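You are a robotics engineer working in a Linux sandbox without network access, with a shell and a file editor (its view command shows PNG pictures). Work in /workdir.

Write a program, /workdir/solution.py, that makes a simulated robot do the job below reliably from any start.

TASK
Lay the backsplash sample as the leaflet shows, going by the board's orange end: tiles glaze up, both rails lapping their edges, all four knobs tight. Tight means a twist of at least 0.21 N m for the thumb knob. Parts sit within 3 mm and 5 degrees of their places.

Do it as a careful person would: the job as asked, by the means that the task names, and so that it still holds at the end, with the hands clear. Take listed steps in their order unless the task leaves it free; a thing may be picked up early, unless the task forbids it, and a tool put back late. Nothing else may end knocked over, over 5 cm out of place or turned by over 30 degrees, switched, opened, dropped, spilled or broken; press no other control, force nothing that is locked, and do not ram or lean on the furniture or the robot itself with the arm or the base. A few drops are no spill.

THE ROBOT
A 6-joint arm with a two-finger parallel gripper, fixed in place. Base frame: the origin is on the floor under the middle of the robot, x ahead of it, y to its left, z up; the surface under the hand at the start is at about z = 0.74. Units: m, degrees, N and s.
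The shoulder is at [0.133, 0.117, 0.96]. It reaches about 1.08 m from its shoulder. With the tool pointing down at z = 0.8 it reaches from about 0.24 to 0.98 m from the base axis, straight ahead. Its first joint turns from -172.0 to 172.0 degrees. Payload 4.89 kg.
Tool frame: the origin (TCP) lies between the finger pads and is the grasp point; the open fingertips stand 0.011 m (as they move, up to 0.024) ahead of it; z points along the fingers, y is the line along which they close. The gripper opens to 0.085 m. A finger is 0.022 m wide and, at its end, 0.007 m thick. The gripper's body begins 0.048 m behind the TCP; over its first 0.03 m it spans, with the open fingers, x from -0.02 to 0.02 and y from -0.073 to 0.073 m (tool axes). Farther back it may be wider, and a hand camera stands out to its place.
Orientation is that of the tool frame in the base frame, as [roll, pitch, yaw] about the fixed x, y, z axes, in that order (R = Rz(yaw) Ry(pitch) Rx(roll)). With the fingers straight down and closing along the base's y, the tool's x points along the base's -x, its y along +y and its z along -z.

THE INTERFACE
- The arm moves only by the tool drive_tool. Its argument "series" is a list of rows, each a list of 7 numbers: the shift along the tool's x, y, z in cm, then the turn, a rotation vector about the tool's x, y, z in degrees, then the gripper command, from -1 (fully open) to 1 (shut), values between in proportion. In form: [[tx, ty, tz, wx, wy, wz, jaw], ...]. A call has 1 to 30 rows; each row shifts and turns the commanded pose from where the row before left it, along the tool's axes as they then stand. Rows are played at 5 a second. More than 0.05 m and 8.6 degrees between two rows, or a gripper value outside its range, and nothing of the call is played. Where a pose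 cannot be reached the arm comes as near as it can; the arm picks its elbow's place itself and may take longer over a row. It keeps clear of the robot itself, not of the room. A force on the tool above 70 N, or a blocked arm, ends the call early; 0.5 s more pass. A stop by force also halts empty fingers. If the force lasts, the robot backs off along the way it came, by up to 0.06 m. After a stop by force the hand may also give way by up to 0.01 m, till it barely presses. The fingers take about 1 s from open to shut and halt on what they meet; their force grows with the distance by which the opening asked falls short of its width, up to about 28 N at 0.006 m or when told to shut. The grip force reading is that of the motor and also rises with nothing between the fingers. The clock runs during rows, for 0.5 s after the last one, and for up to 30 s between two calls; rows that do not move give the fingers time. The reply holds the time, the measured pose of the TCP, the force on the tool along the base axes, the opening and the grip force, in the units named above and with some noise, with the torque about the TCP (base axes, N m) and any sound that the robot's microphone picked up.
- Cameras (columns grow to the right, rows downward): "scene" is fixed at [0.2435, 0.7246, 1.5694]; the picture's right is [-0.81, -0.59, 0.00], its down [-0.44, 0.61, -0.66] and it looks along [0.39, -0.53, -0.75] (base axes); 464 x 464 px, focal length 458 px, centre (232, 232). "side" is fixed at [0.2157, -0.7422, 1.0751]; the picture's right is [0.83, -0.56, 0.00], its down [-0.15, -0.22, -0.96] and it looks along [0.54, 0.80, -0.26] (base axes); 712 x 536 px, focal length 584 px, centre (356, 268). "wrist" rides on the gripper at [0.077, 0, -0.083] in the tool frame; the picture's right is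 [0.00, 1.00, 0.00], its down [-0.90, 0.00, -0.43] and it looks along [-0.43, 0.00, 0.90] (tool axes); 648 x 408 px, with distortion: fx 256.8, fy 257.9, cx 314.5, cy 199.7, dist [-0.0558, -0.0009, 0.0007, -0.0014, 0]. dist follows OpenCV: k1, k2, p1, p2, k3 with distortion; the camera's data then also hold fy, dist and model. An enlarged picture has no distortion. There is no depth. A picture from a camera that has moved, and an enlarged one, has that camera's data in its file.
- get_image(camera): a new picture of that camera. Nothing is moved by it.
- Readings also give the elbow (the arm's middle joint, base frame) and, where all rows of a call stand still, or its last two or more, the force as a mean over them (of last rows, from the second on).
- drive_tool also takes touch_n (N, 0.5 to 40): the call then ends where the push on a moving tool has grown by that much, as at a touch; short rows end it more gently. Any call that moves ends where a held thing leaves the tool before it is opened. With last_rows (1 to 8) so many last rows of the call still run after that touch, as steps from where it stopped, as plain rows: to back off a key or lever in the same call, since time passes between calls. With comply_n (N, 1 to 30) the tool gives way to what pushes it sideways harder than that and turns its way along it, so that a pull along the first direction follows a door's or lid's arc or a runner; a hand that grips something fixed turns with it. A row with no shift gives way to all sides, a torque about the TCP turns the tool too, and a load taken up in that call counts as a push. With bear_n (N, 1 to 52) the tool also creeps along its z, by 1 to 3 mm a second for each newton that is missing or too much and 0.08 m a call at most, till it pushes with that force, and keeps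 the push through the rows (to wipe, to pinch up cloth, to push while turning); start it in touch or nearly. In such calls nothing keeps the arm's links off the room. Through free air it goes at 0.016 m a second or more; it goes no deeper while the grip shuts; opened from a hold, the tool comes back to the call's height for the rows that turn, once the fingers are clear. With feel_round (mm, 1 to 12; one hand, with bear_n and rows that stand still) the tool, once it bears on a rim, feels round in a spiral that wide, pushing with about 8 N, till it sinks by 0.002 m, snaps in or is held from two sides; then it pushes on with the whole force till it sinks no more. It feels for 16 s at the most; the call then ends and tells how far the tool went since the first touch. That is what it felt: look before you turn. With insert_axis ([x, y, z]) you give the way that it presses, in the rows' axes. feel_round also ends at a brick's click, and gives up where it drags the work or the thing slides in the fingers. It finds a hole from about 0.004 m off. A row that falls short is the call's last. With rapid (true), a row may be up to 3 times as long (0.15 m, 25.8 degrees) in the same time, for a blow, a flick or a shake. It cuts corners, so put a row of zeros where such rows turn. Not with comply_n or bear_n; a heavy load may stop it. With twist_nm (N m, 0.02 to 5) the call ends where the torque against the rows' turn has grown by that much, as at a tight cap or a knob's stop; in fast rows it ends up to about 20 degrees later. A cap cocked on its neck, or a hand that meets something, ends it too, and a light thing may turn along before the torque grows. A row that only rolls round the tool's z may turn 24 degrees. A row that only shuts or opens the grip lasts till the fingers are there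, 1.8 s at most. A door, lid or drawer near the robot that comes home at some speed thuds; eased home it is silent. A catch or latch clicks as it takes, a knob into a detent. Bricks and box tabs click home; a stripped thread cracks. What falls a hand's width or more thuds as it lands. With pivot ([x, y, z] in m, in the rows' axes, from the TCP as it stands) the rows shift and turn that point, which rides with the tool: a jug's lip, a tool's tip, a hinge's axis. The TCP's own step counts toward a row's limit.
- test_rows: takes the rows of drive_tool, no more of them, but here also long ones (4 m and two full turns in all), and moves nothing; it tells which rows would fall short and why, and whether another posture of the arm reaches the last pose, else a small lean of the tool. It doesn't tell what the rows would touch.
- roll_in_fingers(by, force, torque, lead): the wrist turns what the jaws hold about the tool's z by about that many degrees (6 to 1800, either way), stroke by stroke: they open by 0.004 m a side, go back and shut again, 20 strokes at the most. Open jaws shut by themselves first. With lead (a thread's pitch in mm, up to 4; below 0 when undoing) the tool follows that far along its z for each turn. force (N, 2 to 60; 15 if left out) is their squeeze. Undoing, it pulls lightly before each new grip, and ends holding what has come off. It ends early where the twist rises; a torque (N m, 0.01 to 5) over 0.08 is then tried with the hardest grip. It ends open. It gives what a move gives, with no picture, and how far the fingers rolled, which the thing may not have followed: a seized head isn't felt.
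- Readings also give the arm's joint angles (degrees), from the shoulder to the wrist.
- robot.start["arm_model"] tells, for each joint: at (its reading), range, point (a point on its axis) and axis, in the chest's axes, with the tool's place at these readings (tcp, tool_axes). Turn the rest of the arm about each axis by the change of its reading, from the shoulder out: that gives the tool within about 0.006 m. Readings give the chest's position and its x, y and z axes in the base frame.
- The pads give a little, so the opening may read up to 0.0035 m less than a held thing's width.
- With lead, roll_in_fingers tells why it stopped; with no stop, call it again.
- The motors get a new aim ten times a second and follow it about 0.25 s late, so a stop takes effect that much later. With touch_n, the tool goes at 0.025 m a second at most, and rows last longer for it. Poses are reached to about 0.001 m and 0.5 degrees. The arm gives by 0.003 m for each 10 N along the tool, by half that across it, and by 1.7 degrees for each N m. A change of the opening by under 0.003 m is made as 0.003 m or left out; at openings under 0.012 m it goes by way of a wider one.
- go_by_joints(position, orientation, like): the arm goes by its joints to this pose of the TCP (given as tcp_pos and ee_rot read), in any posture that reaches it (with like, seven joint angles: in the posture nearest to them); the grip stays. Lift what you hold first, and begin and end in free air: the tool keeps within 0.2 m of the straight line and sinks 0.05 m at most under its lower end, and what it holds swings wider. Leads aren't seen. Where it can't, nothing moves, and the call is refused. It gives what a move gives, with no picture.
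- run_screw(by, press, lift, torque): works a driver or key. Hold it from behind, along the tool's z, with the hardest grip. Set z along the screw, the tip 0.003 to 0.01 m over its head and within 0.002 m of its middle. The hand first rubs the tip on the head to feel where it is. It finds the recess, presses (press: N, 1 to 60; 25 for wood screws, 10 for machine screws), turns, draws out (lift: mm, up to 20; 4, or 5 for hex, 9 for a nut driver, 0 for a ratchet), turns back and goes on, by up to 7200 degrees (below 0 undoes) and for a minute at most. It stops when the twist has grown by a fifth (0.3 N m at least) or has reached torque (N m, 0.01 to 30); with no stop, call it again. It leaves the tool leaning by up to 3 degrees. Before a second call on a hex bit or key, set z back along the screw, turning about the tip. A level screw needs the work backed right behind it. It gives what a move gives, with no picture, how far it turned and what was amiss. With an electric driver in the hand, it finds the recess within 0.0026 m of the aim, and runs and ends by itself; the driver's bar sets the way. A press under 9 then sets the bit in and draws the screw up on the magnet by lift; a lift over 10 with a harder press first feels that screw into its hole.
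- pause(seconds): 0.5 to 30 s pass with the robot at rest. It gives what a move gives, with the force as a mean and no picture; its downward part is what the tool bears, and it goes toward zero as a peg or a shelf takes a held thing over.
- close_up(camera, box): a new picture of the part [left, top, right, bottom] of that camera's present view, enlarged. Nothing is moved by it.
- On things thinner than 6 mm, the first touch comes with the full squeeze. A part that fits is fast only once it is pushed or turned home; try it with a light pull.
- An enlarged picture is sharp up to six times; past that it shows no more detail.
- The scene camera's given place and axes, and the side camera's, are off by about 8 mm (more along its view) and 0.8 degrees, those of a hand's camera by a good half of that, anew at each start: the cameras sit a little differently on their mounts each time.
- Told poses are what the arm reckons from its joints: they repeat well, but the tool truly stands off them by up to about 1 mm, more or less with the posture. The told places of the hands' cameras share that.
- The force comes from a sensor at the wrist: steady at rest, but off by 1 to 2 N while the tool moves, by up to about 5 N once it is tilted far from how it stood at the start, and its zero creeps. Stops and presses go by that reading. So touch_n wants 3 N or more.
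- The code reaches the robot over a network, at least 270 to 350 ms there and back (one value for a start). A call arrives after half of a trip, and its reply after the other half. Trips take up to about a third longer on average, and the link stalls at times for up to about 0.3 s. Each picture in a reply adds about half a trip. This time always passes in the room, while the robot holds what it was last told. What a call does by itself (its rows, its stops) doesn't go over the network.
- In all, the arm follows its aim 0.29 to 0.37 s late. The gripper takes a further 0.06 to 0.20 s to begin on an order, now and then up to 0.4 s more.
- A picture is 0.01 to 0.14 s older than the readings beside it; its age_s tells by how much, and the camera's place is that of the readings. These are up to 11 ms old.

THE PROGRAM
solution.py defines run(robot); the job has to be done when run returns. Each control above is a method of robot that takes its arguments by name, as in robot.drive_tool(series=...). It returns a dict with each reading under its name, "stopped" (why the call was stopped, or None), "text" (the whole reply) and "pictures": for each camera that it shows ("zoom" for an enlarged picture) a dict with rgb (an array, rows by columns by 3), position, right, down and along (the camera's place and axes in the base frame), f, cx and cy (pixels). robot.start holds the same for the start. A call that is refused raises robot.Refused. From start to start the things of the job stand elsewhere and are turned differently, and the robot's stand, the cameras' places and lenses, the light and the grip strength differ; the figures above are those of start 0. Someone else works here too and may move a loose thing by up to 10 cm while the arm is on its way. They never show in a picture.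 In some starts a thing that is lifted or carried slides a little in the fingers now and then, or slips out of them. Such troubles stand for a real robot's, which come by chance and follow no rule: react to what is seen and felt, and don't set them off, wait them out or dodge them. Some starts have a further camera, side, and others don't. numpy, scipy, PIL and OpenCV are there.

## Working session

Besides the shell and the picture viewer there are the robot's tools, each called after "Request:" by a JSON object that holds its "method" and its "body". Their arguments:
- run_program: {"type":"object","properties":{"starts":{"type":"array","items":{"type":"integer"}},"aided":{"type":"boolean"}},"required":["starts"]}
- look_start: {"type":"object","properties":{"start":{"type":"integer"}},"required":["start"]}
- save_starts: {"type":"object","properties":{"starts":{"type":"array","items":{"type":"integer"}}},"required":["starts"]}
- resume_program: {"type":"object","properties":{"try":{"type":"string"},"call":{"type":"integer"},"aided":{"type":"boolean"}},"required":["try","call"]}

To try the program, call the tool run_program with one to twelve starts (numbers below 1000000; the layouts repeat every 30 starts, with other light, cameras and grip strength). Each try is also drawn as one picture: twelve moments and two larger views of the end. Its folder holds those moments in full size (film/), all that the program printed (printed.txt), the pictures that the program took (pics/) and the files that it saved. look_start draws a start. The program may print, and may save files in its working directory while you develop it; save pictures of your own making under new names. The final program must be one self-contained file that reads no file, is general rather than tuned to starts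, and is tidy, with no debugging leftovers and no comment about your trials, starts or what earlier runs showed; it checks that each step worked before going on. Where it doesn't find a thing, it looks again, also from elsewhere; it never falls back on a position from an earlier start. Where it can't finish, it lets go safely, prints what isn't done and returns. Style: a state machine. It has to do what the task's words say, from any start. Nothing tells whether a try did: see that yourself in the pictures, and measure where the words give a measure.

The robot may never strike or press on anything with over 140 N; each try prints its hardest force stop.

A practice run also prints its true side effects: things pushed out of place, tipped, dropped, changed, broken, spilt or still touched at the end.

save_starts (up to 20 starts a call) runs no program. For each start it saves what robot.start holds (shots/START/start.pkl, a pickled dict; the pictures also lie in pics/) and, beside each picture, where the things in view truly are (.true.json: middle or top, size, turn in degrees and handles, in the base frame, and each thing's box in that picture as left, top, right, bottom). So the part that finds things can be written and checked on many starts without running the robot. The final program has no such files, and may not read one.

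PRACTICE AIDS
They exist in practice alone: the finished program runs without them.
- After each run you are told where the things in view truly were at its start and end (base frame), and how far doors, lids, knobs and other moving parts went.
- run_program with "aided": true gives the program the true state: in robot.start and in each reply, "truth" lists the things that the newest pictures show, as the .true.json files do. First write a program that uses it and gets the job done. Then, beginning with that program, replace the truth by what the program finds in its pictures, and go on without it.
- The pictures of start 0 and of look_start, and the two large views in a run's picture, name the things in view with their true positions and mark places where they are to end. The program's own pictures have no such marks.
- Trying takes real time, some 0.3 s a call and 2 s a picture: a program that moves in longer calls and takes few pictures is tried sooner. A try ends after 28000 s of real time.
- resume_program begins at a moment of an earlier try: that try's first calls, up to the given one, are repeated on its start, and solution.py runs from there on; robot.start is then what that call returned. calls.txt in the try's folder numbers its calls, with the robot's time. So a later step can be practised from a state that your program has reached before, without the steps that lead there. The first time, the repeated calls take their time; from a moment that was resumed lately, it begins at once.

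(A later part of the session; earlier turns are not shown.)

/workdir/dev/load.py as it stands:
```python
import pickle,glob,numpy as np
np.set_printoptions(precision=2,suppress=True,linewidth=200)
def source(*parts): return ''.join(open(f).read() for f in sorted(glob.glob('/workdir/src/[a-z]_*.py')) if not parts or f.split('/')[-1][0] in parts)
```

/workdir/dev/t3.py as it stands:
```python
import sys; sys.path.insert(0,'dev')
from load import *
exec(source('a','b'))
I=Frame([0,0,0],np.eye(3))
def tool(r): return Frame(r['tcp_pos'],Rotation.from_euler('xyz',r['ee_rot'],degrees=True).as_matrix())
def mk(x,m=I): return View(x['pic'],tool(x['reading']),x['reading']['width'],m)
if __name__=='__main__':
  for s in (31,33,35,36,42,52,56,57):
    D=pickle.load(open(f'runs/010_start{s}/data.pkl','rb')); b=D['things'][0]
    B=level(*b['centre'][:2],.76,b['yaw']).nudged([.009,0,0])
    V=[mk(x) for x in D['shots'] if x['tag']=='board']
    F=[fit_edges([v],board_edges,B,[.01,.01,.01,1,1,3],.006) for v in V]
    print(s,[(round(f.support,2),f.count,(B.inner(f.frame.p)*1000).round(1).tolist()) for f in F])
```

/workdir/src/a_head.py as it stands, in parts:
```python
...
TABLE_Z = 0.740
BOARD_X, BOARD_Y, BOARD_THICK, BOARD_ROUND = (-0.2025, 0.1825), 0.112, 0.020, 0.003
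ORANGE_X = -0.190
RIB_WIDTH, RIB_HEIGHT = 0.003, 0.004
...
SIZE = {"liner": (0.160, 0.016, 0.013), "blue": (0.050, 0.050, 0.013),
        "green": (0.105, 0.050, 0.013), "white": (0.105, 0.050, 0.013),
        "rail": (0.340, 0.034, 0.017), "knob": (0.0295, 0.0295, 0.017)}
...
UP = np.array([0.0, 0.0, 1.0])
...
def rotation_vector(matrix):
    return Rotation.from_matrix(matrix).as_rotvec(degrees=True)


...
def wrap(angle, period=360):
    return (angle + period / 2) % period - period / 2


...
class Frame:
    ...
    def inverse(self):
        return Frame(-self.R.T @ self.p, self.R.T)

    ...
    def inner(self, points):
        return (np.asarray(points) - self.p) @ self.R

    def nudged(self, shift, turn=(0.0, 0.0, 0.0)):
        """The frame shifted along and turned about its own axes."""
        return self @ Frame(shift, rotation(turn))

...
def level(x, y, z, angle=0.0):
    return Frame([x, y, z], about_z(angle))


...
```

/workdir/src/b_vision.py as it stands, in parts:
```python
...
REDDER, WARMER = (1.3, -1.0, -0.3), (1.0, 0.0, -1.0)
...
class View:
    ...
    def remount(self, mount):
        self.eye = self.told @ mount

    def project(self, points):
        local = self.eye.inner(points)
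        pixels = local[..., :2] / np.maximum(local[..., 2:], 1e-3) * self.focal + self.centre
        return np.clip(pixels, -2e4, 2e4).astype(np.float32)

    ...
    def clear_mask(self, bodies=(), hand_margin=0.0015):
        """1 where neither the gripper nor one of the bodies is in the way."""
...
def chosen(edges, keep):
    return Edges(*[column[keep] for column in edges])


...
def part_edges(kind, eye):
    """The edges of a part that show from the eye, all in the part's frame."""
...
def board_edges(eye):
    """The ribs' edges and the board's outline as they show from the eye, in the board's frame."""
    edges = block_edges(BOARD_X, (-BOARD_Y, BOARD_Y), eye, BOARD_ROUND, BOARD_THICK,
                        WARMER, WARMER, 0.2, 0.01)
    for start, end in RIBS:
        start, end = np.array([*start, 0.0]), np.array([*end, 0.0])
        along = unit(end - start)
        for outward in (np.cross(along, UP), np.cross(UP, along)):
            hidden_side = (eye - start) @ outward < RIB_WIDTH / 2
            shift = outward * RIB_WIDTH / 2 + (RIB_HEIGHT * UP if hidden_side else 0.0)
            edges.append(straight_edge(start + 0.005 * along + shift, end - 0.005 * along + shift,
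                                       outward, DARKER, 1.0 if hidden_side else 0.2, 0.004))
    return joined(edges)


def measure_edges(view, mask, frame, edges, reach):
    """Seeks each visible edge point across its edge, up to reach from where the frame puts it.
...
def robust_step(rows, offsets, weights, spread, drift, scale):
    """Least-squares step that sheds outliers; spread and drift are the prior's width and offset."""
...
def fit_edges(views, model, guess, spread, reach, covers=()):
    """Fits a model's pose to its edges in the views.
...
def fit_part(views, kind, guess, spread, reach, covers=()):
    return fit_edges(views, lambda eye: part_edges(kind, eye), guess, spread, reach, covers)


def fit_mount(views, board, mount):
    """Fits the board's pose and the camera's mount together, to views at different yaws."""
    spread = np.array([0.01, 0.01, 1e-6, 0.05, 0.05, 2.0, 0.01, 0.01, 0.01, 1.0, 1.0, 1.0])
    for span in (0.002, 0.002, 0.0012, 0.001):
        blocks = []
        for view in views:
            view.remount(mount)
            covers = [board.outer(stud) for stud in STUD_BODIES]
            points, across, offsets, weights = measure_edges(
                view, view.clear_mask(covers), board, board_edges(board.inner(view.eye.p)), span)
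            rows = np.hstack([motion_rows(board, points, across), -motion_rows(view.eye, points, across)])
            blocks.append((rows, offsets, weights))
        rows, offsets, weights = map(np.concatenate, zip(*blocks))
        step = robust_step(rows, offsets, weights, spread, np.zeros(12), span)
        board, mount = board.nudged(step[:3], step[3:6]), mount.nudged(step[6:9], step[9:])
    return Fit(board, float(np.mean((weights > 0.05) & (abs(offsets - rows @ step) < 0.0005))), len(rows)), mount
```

```bash
cd /workdir && sed -i 's/for span in (0.002, 0.002, 0.0012, 0.001):/for span in (0.016, 0.012, 0.008, 0.004, 0.002, 0.0012, 0.001):/' src/b_vision.py && cat > dev/t4.py <<'E'
import sys; sys.path.insert(0,'dev')
from t3 import *
import collections,time
def calib(s):
    D=pickle.load(open(f'runs/010_start{s}/data.pkl','rb')); b=D['things'][0]
    B=level(*b['centre'][:2],.76,b['yaw']).nudged([.009,0,0])
    V=[mk(x) for x in D['shots'] if x['tag']=='board']
    f,m=fit_mount(V,B.nudged([.004,-.003,0],[0,0,1]),I)
    for v in V: v.remount(m)
    return D,B,V,f,m
if __name__=='__main__':
  stat=collections.defaultdict(list)
  for s in (31,33,35,36,42,52,56,57):
    t=time.time(); D,B,V,f,m=calib(s); t=time.time()-t
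    F=[fit_edges([v],board_edges,f.frame,[.01,.01,.01,1,1,3],.002) for v in V]
    print(s,round(t,2),round(f.support,2),B.inner(f.frame.p)*1000,m.p*1000,rotation_vector(m.R),[(f.frame.inner(g.frame.p)*1000).round(2).tolist() for g in F])
    for v in V:
        e=board_edges(f.frame.inner(v.eye.p))
        P,A,O,W=measure_edges(v,v.clear_mask(),f.frame,e._replace(weight=e.weight*0+1),.003)
        L=f.frame.inner(P); A=A@f.frame.R
        for l,a,o,w in zip(L,A,O,W):
            out=abs(l[1])>.1 or l[0]>.179 or l[0]<-.19
            side=('x' if abs(a[0])>abs(a[1]) else 'y')+('+' if a[np.argmax(abs(a[:2]))]>0 else '-')
            stat[('out',side,'bot' if l[2]<-.01 else 'top') if out else ('rib','top' if l[2]>.002 else 'bot')].append((o*1000,w))
  for k in sorted(stat):
    a=np.array(stat[k]); print(k,len(a),np.percentile(a[a[:,1]>.05,0],[10,25,50,75,90]),a[:,1].mean().round(2))
  v=V[0]; im=cv2.resize(v.rgb.astype('u1'),None,fx=2.5,fy=2.5,interpolation=cv2.INTER_CUBIC)
  P,A,O,W=measure_edges(v,v.clear_mask(),f.frame,board_edges(f.frame.inner(v.eye.p)),.002)
  for p,q,w in zip(v.project(P),v.project(P+A*O[:,None]),W):
    cv2.circle(im,tuple(np.round((p+.5)*2.5-.5).astype(int)),1,(255,0,0),-1)
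  cv2.imwrite('/tmp/m.png',im[...,::-1])
E
python dev/t4.py
```

```text
31 0.7 0.62 [ 5.38 -2.16 -0.  ] [ 5.82 -1.78  5.28] [ 0.17 -1.94  4.66] [[-0.03, 0.04, -0.08], [0.19, -0.05, 0.66], [-0.09, -0.14, 0.41]]
33 0.67 0.65 [-0.02  0.09  0.  ] [-5.3   1.37 -2.26] [-0.13 -0.88  0.36] [[-0.04, -0.03, -0.07], [-0.02, 0.15, 0.11], [0.1, 0.04, 0.26]]
35 0.65 0.63 [-1.32  0.33  0.  ] [ 1.39  9.48 -5.56] [ 0.3   0.56 -1.75] [[-0.01, -0.03, -0.16], [0.07, 0.08, 0.6], [0.04, 0.05, 0.05]]
36 0.64 0.61 [ 1.55  0.16 -0.  ] [-0.88 -6.84  1.53] [-0.04 -0.36  0.6 ] [[-0.04, 0.03, -0.15], [0.13, 0.01, 0.43], [-0.07, -0.09, 0.4]]
42 0.65 0.66 [ 1.53 -0.23 -0.  ] [-0.69 -0.55 -6.4 ] [-0.06 -0.31  0.49] [[0.04, 0.0, -0.08], [0.01, -0.0, 0.16], [-0.05, 0.01, 0.22]]
52 0.6 0.65 [-1.45  0.29  0.  ] [ 0.31 -1.24 -1.05] [ 0.18  1.51 -3.04] [[-0.02, 0.02, -0.05], [0.07, 0.01, 0.17], [-0.03, -0.11, 0.17]]
56 0.8 0.64 [-4.7  -0.48  0.  ] [-0.67  0.05  4.85] [ 0.27  3.07 -5.24] [[0.07, 0.0, 0.01], [-0.0, -0.03, 0.12], [-0.14, 0.05, 0.38]]
57 0.67 0.62 [ 1.6  -0.39  0.  ] [-4.22  0.22 -3.  ] [-0.19  0.57  0.04] [[0.02, 0.05, -0.05], [0.15, -0.12, 0.4], [-0.12, -0.11, 0.41]]
('out', 'x+', 'top') 568 [0.22 0.42 0.72 0.94 1.04] 0.96
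('out', 'x-', 'top') 590 [0.63 0.93 1.37 1.93 2.08] 0.81
('out', 'y+', 'top') 2022 [0.09 0.19 0.31 0.43 0.64] 1.0
('out', 'y-', 'top') 2475 [-0.01  0.06  0.15  0.28  0.39] 1.0
('rib', 'bot') 10174 [-2.22 -1.77 -1.11 -0.51 -0.32] 1.0
('rib', 'top') 10396 [-0.41 -0.28 -0.12  0.    0.09] 1.0
```

View /tmp/m.png

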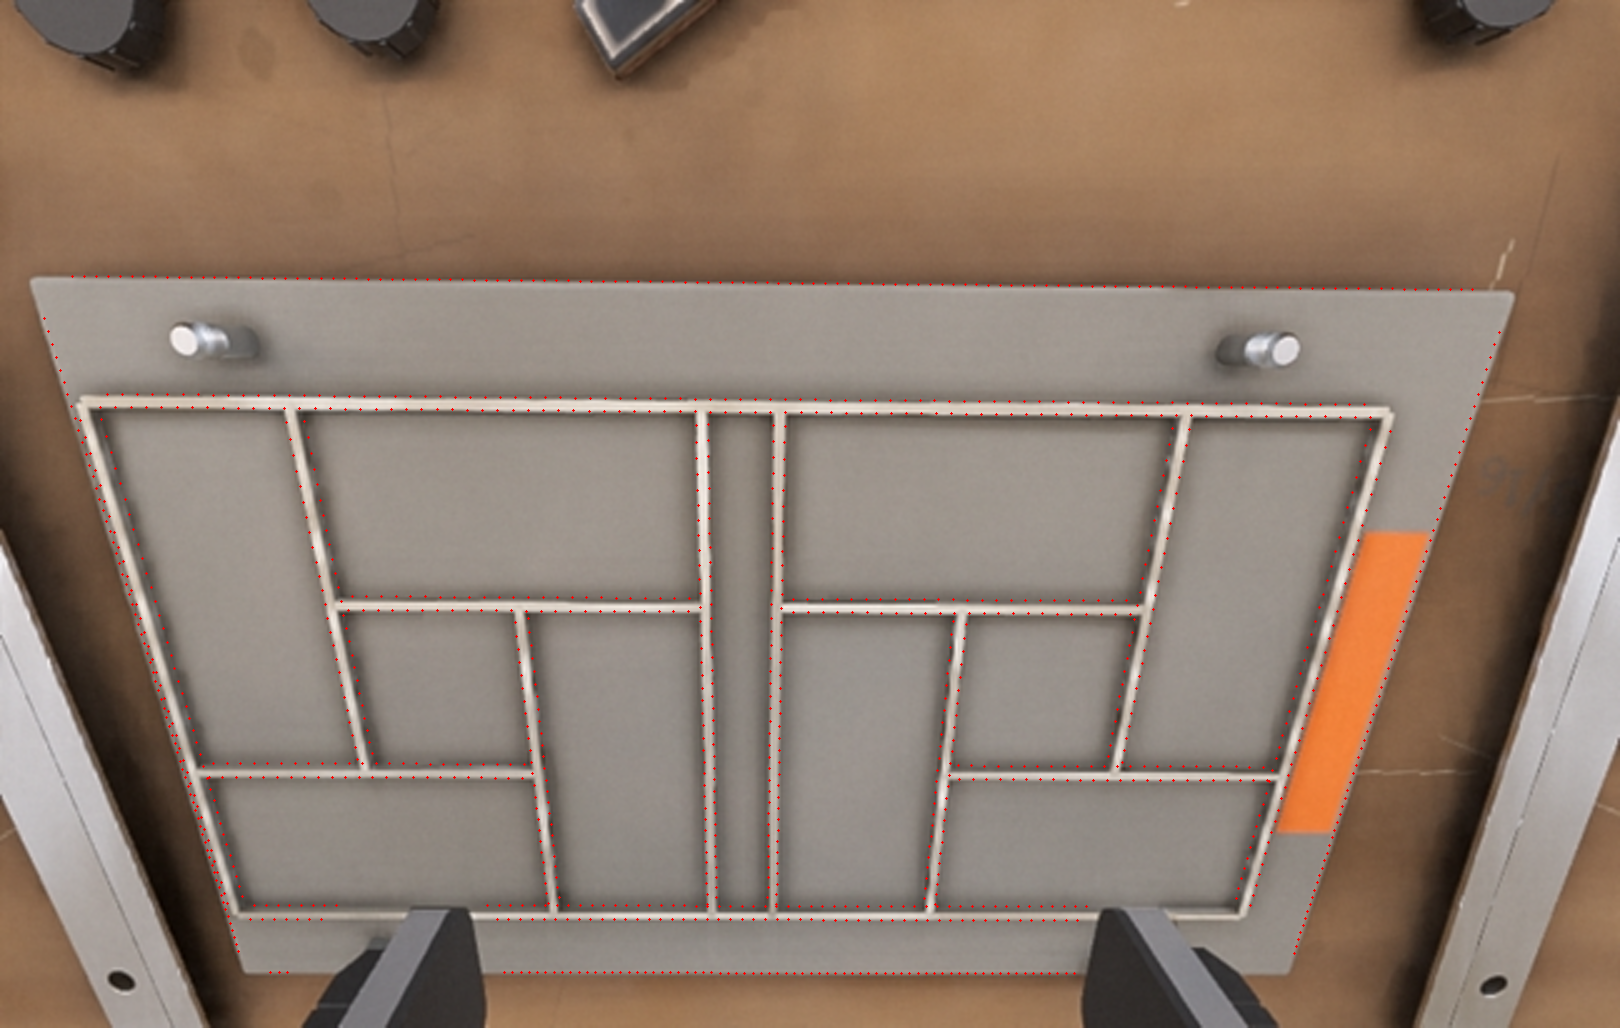

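```bash
cd /workdir && python - <<'E'
s=open('src/b_vision.py').read()
s=s.replace("""        start, end = np.array([*start, 0.0]), np.array([*end, 0.0])""","""        start, end = np.array([*start, RIB_HEIGHT]), np.array([*end, RIB_HEIGHT])""")
s=s.replace("""            shift = outward * RIB_WIDTH / 2 + (RIB_HEIGHT * UP if hidden_side else 0.0)""","""            shift = outward * RIB_WIDTH / 2""")
s=s.replace("1.0 if hidden_side else 0.2, 0.004","1.0 if hidden_side else 0.3, 0.004")
s=s.replace("""    spread = np.array([0.01, 0.01, 1e-6, 0.05, 0.05, 2.0, 0.01, 0.01, 0.01, 1.0, 1.0, 1.0])""","""    spread = np.array([0.01, 0.01, 1e-6, 1e-4, 1e-4, 2.0, 0.01, 0.01, 0.01, 0.5, 0.5, 0.5])""")
s=s.replace("""        step = robust_step(rows, offsets, weights, spread, np.zeros(12), span)""","""        drift = np.concatenate([np.zeros(6), mount.p, rotation_vector(mount.R)])
        step = robust_step(rows, offsets, weights, spread, drift, span)""")
open('src/b_vision.py','w').write(s)
s=open('src/a_head.py').read()
s=s.replace("0.112, 0.020, 0.003","0.112, 0.020, 0.001")
open('src/a_head.py','w').write(s)
s=open('dev/t4.py').read()
s=s.replace("'top' if l[2]>.002 else 'bot'","'hid' if a[2]>0 else 'vis'")
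open('dev/t4.py','w').write(s)
E
python dev/t4.py
```

```text
31 0.99 0.97 [ 1.18 -0.69  0.  ] [ 1.95 -1.95  4.86] [0.17 0.15 0.23] [[-0.09, 0.01, 0.17], [0.08, 0.04, -0.1], [0.04, -0.01, -0.0]]
33 0.63 0.98 [ 0.62  0.08 -0.  ] [-5.98  1.86 -2.62] [-0.07 -0.54 -0.3 ] [[-0.03, 0.05, 0.28], [0.1, 0.0, -0.29], [-0.03, -0.07, -0.1]]
35 0.6 0.97 [ 0.2   0.24 -0.  ] [ 2.43  8.9  -6.07] [ 0.13 -0.13 -0.14] [[-0.05, -0.11, 0.13], [-0.11, 0.11, -0.2], [0.14, 0.05, -0.19]]
36 0.6 0.98 [ 0.89  0.47 -0.  ] [-1.14 -6.67  1.32] [-0.03 -0.13 -0.06] [[-0.03, -0.1, 0.05], [-0.09, 0.02, -0.3], [0.16, 0.01, -0.17]]
42 0.65 0.98 [ 1.09  0.07 -0.  ] [-1.15  0.15 -6.66] [ 0.05 -0.09  0.01] [[0.04, -0.11, 0.17], [-0.23, 0.03, -0.44], [0.1, 0.03, -0.19]]
52 0.6 0.98 [ 1.53 -0.   -0.  ] [ 3.41 -0.46 -1.51] [0.27 0.02 0.03] [[-0.07, -0.04, 0.16], [-0.04, 0.02, -0.22], [0.02, -0.04, -0.04]]
56 0.84 0.97 [ 0.41 -0.94  0.  ] [3.81 1.4  4.58] [0.46 0.56 0.06] [[0.08, -0.07, 0.25], [-0.23, 0.01, -0.28], [-0.03, 0.04, -0.06]]
57 0.72 0.98 [ 1.84 -0.33 -0.  ] [-4.18  1.06 -3.28] [-0.03  0.5   0.25] [[-0.05, -0.02, 0.16], [-0.08, -0.0, -0.25], [-0.03, -0.03, -0.01]]
('out', 'x+', 'top') 584 [0.04 0.13 0.24 0.35 0.5 ] 0.96
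('out', 'x-', 'top') 544 [0.19 0.28 0.54 1.29 1.44] 0.85
('out', 'y+', 'top') 1991 [-0.13 -0.06  0.02  0.08  0.13] 1.0
('out', 'y-', 'top') 2462 [-0.23 -0.14 -0.03  0.06  0.14] 1.0
('rib', 'hid') 10335 [-0.22 -0.14 -0.06  0.03  0.1 ] 1.0
('rib', 'vis') 10110 [-0.32 -0.22 -0.1   0.01  0.12] 1.0
```

```bash
cd /workdir && python - <<'E'
s=open('src/b_vision.py').read()
s=s.replace("""                        WARMER, WARMER, 0.2, 0.01)
""","""                        WARMER, WARMER, 0.2, 0.01)
    edges = [chosen(edge, (edge.points[:, 0] > ORANGE_X) | (abs(edge.points[:, 1]) > 0.06)) for edge in edges]
""")
open('src/b_vision.py','w').write(s)
s=open('src/a_head.py').read()
s=s.replace("(-0.2025, 0.1825)","(-0.2028, 0.1828)")
open('src/a_head.py','w').write(s)
E
cat > dev/t5.py <<'E'
import sys; sys.path.insert(0,'dev')
from t4 import *
def kind_of(n): return {'black':'liner','blue ':'blue','green':'green','white':'white','edge ':'rail','thumb':'knob'}.get(n[:5])
def true_frame(t):
    k=kind_of(t['name']); return level(*t['centre'][:2],.74+SIZE[k][2],t['yaw']+(90 if k=='liner' else 0))
def draw(v,f,e,sc=1.):
    im=cv2.resize(v.rgb.astype('u1'),None,fx=sc,fy=sc,interpolation=cv2.INTER_CUBIC)
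    P,A,O,W=measure_edges(v,v.clear_mask(),f,e,.001)
    if len(P):
      for p,o,w in zip(v.project(P),O,W): cv2.circle(im,tuple(np.round((p+.5)*sc-.5).astype(int)),1,(255,255,0) if w>.05 and abs(o)<.0005 else (255,0,0),-1)
    return im
if __name__=='__main__':
  res=collections.defaultdict(list); ims=collections.defaultdict(list); stat=collections.defaultdict(list)
  for s in (31,33,35,36,42,52,56,57):
    D,B,V,f,m=calib(s)
    G=collections.defaultdict(list)
    for x in D['shots']:
        if x['tag']=='part': G[(x['info']['name'],tuple(x['info']['centre']))].append(x)
    for xs in G.values():
        t=xs[0]['info']; k=kind_of(t['name']); T=true_frame(t); vs=[mk(x,m) for x in xs]
        best=None
        for flip in ((0,180) if k=='rail' else (0,)):
            g=fit_part(vs,k,T.nudged([.002,-.002,0],[0,0,flip+1]),[.005,.005,1e-4,.01,.01,3],.004)
            if best is None or g.support>best.support: best=g; fl=flip
        g2=fit_part(vs,k,best.frame,[.005,.005,.005,3,3,3],.002); d=best.frame.inverse()@g2.frame
        res[k].append([s,fl,best.support,*(best.frame.p-T.p)[:2]*1000,wrap(best.frame.angle-T.angle,180),g2.support,*d.p*1000,*rotation_vector(d.R)])
        for v in vs:
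            ims[k].append(draw(v,best.frame,part_edges(k,best.frame.inner(v.eye.p))))
            e=part_edges(k,best.frame.inner(v.eye.p)); P,A,O,W=measure_edges(v,v.clear_mask(),best.frame,e,.002)
            L=best.frame.inner(P); A=A@best.frame.R
            for l,a,o,w in zip(L,A,O,W):
                if k=='knob': key=('bore' if np.hypot(*l[:2])<.006 else 'rim','low' if l[2]<-.005 else 'top')
                elif k=='rail' and abs(l[1])<.012 and abs(l[0])<.15: key=('hole',int(np.sign(l[0])*np.sign(a[0])) if abs(a[0])>.6 else 0, int(np.sign(a[1])) if abs(a[0])<=.6 else 0)
                else: key=('end' if abs(a[0])>abs(a[1]) else 'side','low' if l[2]<-.005 else 'top')
                stat[(k,*key)].append((o*1000,w))
  for k in res: print(k); print(np.array(res[k])[:9])
  for k in sorted(stat):
    a=np.array(stat[k]); print(k,len(a),np.percentile(a[a[:,1]>.05,0],[10,50,90]),a[:,1].mean().round(2))
  L=ims['knob'][:2]+ims['liner'][:2]+ims['rail'][:2]+ims['green'][:1]+ims['white'][:1]+ims['blue'][:1]
  cv2.imwrite('/tmp/m.png',np.vstack([np.hstack([i[:400,:640] for i in L[i*3:i*3+3]]) for i in range(3)])[...,::-1])
E
python dev/t5.py
```

```text
white
[[31.    0.    0.98  0.25  0.97 -1.16  1.    0.39 -0.02 -0.41  0.23  0.76 -0.01]
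 [33.    0.    1.    0.09 -0.14 -0.32  1.    0.17  0.01 -0.22 -0.02  0.58  0.02]
 [35.    0.    0.85  0.41 -0.62  0.29  1.   -0.09 -0.   -0.35  0.11 -0.97 -0.02]
 [36.    0.    0.92  0.47 -0.06  0.33  1.    0.14  0.01 -0.42 -0.13  0.63  0.  ]
 [42.    0.    1.    0.28  0.12  0.4   1.    0.12  0.01 -0.3  -0.14  0.07  0.  ]
 [52.    0.    1.    1.55 -1.13 -1.18  1.   -0.08 -0.03  0.26  0.35 -0.98 -0.02]
 [56.    0.    0.87  1.23  0.99 -0.12  1.    0.08  0.02 -0.09 -0.24  0.98 -0.01]
 [57.    0.    0.85  0.05 -0.44 -0.29  1.    0.1  -0.01 -0.38  0.18  0.91  0.  ]]
green
[[31.    0.    0.99 -0.58 -0.22 -0.66  1.   -0.12  0.05 -0.14 -0.58 -0.61 -0.03]
 [33.    0.    0.93 -0.13 -0.6   0.53  1.   -0.06  0.01  0.22 -0.21 -1.2   0.01]
 [35.    0.    0.85  0.36 -0.63  0.31  1.    0.08 -0.01 -0.2   0.16  1.2  -0.03]
 [36.    0.    0.85  1.45 -1.04 -0.02  1.    0.05 -0.   -0.42  0.02  0.88  0.01]
 [42.    0.    0.88  0.61  1.21 -0.07  1.    0.03 -0.04 -0.09  0.46  1.12 -0.01]
 [52.    0.    0.85  1.85 -0.49 -0.58  1.   -0.02 -0.01  0.    0.11  1.47 -0.05]
 [56.    0.    0.85  1.64  0.81 -0.08  1.   -0.02  0.02 -0.01 -0.2  -1.4  -0.04]
 [57.    0.    0.86  0.35  0.04  0.06  1.   -0.05 -0.01  0.06  0.13 -1.3   0.06]]
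rail
[[31.    0.    0.66  0.2  -0.83 -0.01  0.67 -0.22  0.02  0.81  0.4   0.33 -0.01]
 [31.    0.    0.63  0.1  -0.76  0.04  0.65 -0.17  0.02  0.68  0.35  0.26 -0.01]
 [33.    0.    0.96  0.06 -0.16 -0.36  0.91 -0.73 -0.09  2.76  0.49  0.7  -0.  ]
 [33.    0.    0.94  0.2  -0.07 -0.11  0.91  0.75  0.13  2.43 -0.35 -0.66  0.04]
 [35.    0.    0.95  0.42  0.28  0.11  0.89 -1.38  0.11  3.06 -0.45  0.64 -0.  ]
 [35.    0.    0.95  0.01  0.82  0.1   0.91  1.01  0.06  2.78 -0.08 -0.71  0.01]
 [36.    0.    0.94  0.56 -0.86  0.23  0.96 -0.56  0.03  1.64  0.11  0.42 -0.02]
 [36.    0.    0.8   1.19  0.33 -0.08  0.82  0.63  0.    1.5   0.14 -0.33 -0.  ]
 [42.    0.    0.93  0.46  0.37  0.31  0.95 -0.76  0.02  2.13  0.17  0.61 -0.01]]
liner
[[31.    0.    0.89 -0.15 -0.63 -0.12  0.96 -0.18 -0.01  2.41  0.01 -1.76 -0.03]
 [33.    0.    0.9  -0.29 -0.21 -0.14  0.97  0.28 -0.16  4.09  0.44  2.93  0.04]
 [35.    0.    0.93  0.47  0.14  0.28  0.94 -0.01  0.02  0.68  0.    0.46 -0.02]
 [36.    0.    0.71  2.33  0.25  1.4   0.74 -0.3   0.    7.38 -0.13 -5.32 -0.42]
 [42.    0.    0.84  0.8   0.01 -0.03  0.92 -0.2   0.02  1.63 -0.   -1.36 -0.  ]
 [52.    0.    0.71  0.81  0.45 -0.5   0.86  0.39  0.04  3.23 -0.12  2.83 -0.08]
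 [56.    0.    0.87 -1.02  0.76 -0.14  0.92  0.04  0.05  2.76 -0.28  1.53 -0.16]
 [57.    0.    0.81 -0.97 -0.15  0.09  0.95  0.23  0.06  2.78  0.15  2.12  0.06]]
knob
[[31.    0.    0.9  -0.22 -0.04  1.    0.94  0.1  -0.46  1.16 -0.72 -0.09  0.  ]
 [31.    0.    0.92 -0.29 -0.67  1.    0.93  0.07 -0.32  0.84 -0.59 -0.25  0.  ]
 [33.    0.    0.93  0.34 -0.58  1.    0.94  0.    0.03  0.19  0.68 -0.6   0.  ]
 [33.    0.    0.88  0.29 -0.68  1.    0.92  0.55 -0.09  1.44  0.2  -1.25 -0.  ]
 [35.    0.    0.88  0.12  0.15  1.    0.92  0.14 -0.07  0.49 -0.52 -0.55 -0.  ]
 [35.    0.    0.92 -0.1   0.11  1.    0.93 -0.02 -0.01  0.09 -0.4  -0.53 -0.  ]
 [36.    0.    0.95  1.41  0.05  1.    0.95 -0.01  0.12 -0.12 -1.03  0.03  0.  ]
 [36.    0.    0.96  0.61  0.2   1.    0.96 -0.2   0.07 -0.4  -0.21 -0.69  0.  ]
 [42.    0.    0.84 -0.06  0.14  1.    0.84  0.01 -0.52  1.3  -0.76  0.09  0.  ]]
('green', 'end', 'low') 112 [-0.14 -0.04  0.01] 1.0
('green', 'end', 'top') 112 [-0.82 -0.67 -0.43] 1.0
('green', 'side', 'top') 512 [-0.08  0.03  0.15] 1.0
('knob', 'bore', 'top') 576 [-0.17 -0.05  0.03] 1.0
('knob', 'rim', 'low') 508 [-0.49  0.05  0.61] 0.47
('knob', 'rim', 'top') 644 [-0.22  0.05  0.45] 0.99
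('liner', 'end', 'low') 6 [-0.17 -0.09 -0.01] 1.0
('liner', 'end', 'top') 42 [-0.22 -0.02  0.13] 1.0
('liner', 'side', 'top') 816 [-0.16  0.24  0.6 ] 1.0
('rail', 'end', 'top') 320 [-0.46 -0.28 -0.12] 0.75
('rail', 'hole', -1, 0) 320 [-0.4  -0.16 -0.02] 1.0
('rail', 'hole', 0, -1) 256 [-0.43 -0.12  0.03] 1.0
('rail', 'hole', 0, 1) 256 [-0.77 -0.46 -0.28] 1.0
('rail', 'hole', 1, 0) 320 [-0.99 -0.5  -0.26] 1.0
('rail', 'side', 'top') 4500 [-0.07  0.24  0.61] 1.0
('white', 'end', 'low') 112 [-0.27 -0.12  0.01] 1.0
('white', 'end', 'top') 112 [-0.63 -0.44 -0.25] 1.0
('white', 'side', 'top') 512 [-0.07 -0.01  0.08] 1.0Traceback (most recent call last):
  File "/workdir/dev/t5.py", line 40, in <module>
    cv2.imwrite('/tmp/m.png',np.vstack([np.hstack([i[:400,:640] for i in L[i*3:i*3+3]]) for i in range(3)])[...,::-1])
                             ~~~~~~~~~^^^^^^^^^^^^^^^^^^^^^^^^^^^^^^^^^^^^^^^^^^^^^^^^^^^^^^^^^^^^^^^^^^^^^
    return _nx.concatenate(arrs, 0, dtype=dtype, casting=casting)
           ~~~~~~~~~~~~~~~^^^^^^^^^^^^^^^^^^^^^^^^^^^^^^^^^^^^^^^
ValueError: all the input array dimensions except for the concatenation axis must match exactly, but along dimension 1, the array at index 0 has size 1920 and the array at index 2 has size 1280
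```

View /tmp/m.png

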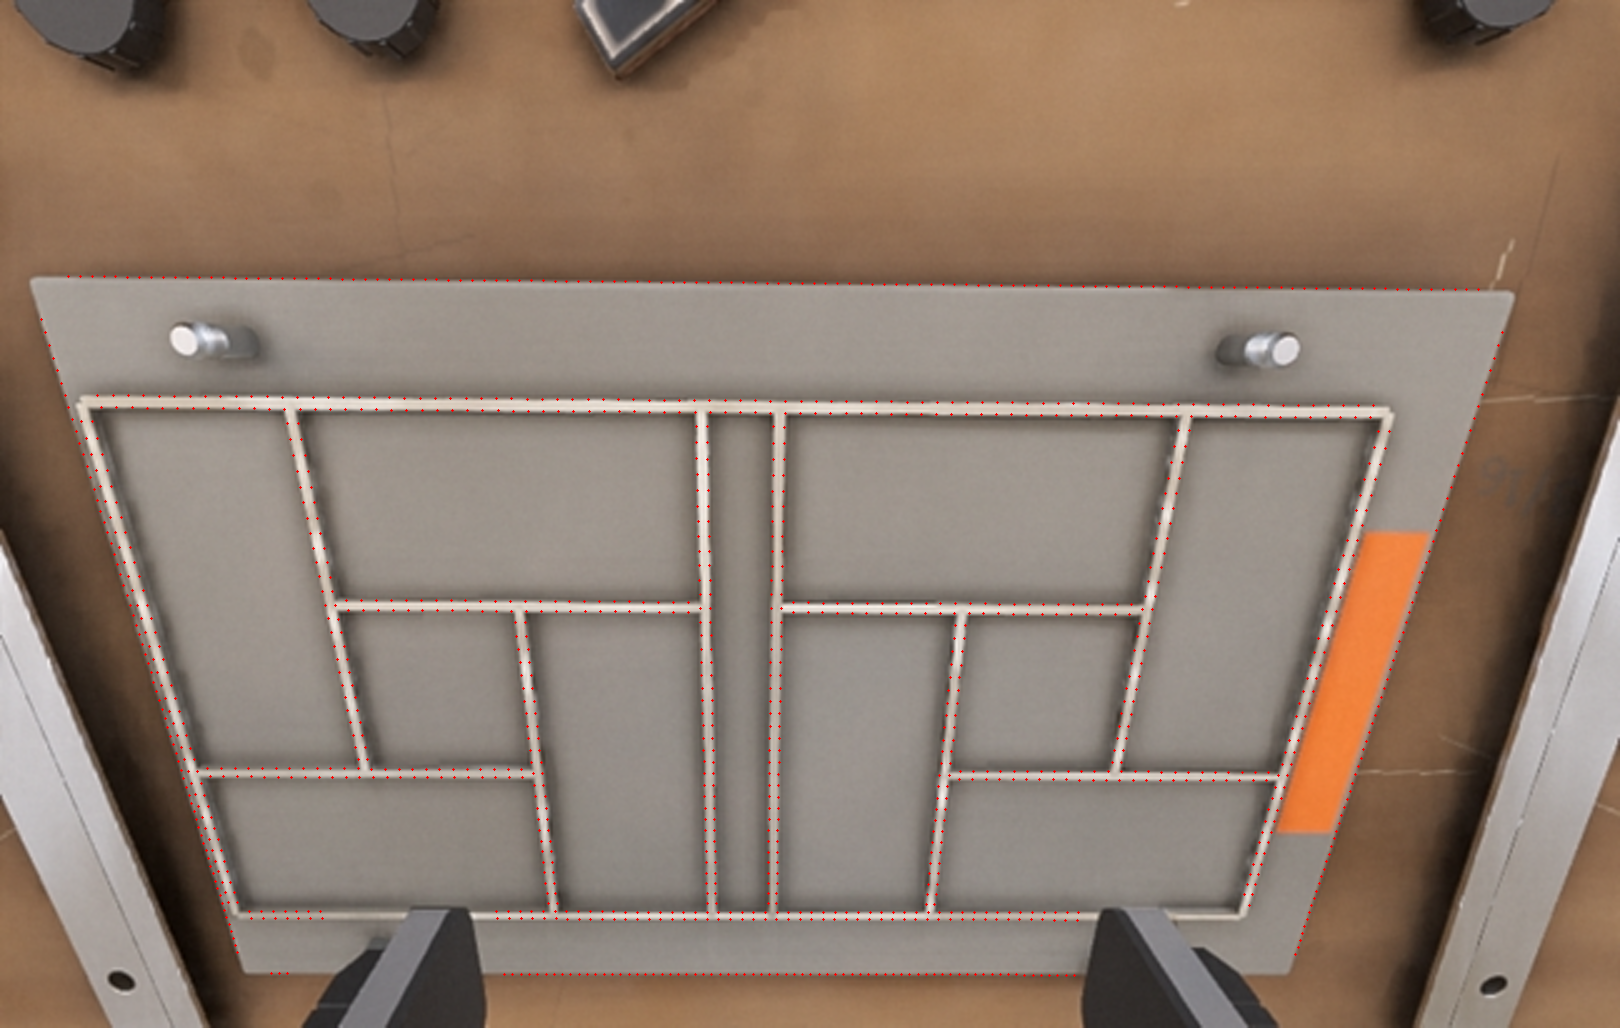

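```bash
cd /workdir && cat > dev/t6.py <<'E'
import sys; sys.path.insert(0,'dev')
from t5 import *
rows=[]
for s in (33,42):
    D,B,V,f,m=calib(s); row=[]; done=set()
    for x in D['shots']:
        if x['tag']!='part': continue
        k=kind_of(x['info']['name'])
        if k in done and k!='rail' or len(row)>=7: continue
        if k=='rail' and 'rail2' in done: continue
        if k=='rail' and k in done: done.add('rail2')
        done.add(k); v=mk(x,m); g=fit_part([v],k,true_frame(x['info']),[.005,.005,1e-4,.01,.01,3],.004)
        P,A,O,W=measure_edges(v,v.clear_mask(),g.frame,part_edges(k,g.frame.inner(v.eye.p)),.001)
        uv=v.project(P); sc=6
        im=cv2.resize(v.rgb.astype('u1'),None,fx=sc,fy=sc,interpolation=cv2.INTER_CUBIC)
        for p in uv: cv2.circle(im,tuple(np.round((p+.5)*sc-.5).astype(int)),2,(255,0,0),-1)
        im=np.pad(im,((200,200),(200,200),(0,0)))
        L=g.frame.inner(P); 
        if k=='rail': h=(abs(L[:,1])<.012)&(abs(L[:,0])<.15); cs=[uv[h].mean(0),uv[h].mean(0)+[22,0]]
        elif k=='knob': cs=[uv[uv[:,1].argmin()]+[0,15],uv[uv[:,1].argmax()]-[0,15]]
        else: cs=[uv[(uv[:,1]+.3*uv[:,0]).argmin()]+[10,8],uv[(uv[:,1]-.3*uv[:,0]).argmax()]+[10,-8]]
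        row.append(np.vstack([im[int(c[1]*sc)+50:int(c[1]*sc)+350,int(c[0]*sc)+50:int(c[0]*sc)+350] for c in cs]))
    rows.append(np.hstack(row))
w=min(r.shape[1] for r in rows)
cv2.imwrite('/tmp/m.png',np.vstack([r[:,:w] for r in rows])[...,::-1])
E
python dev/t6.py
```

```text
(no output)
```

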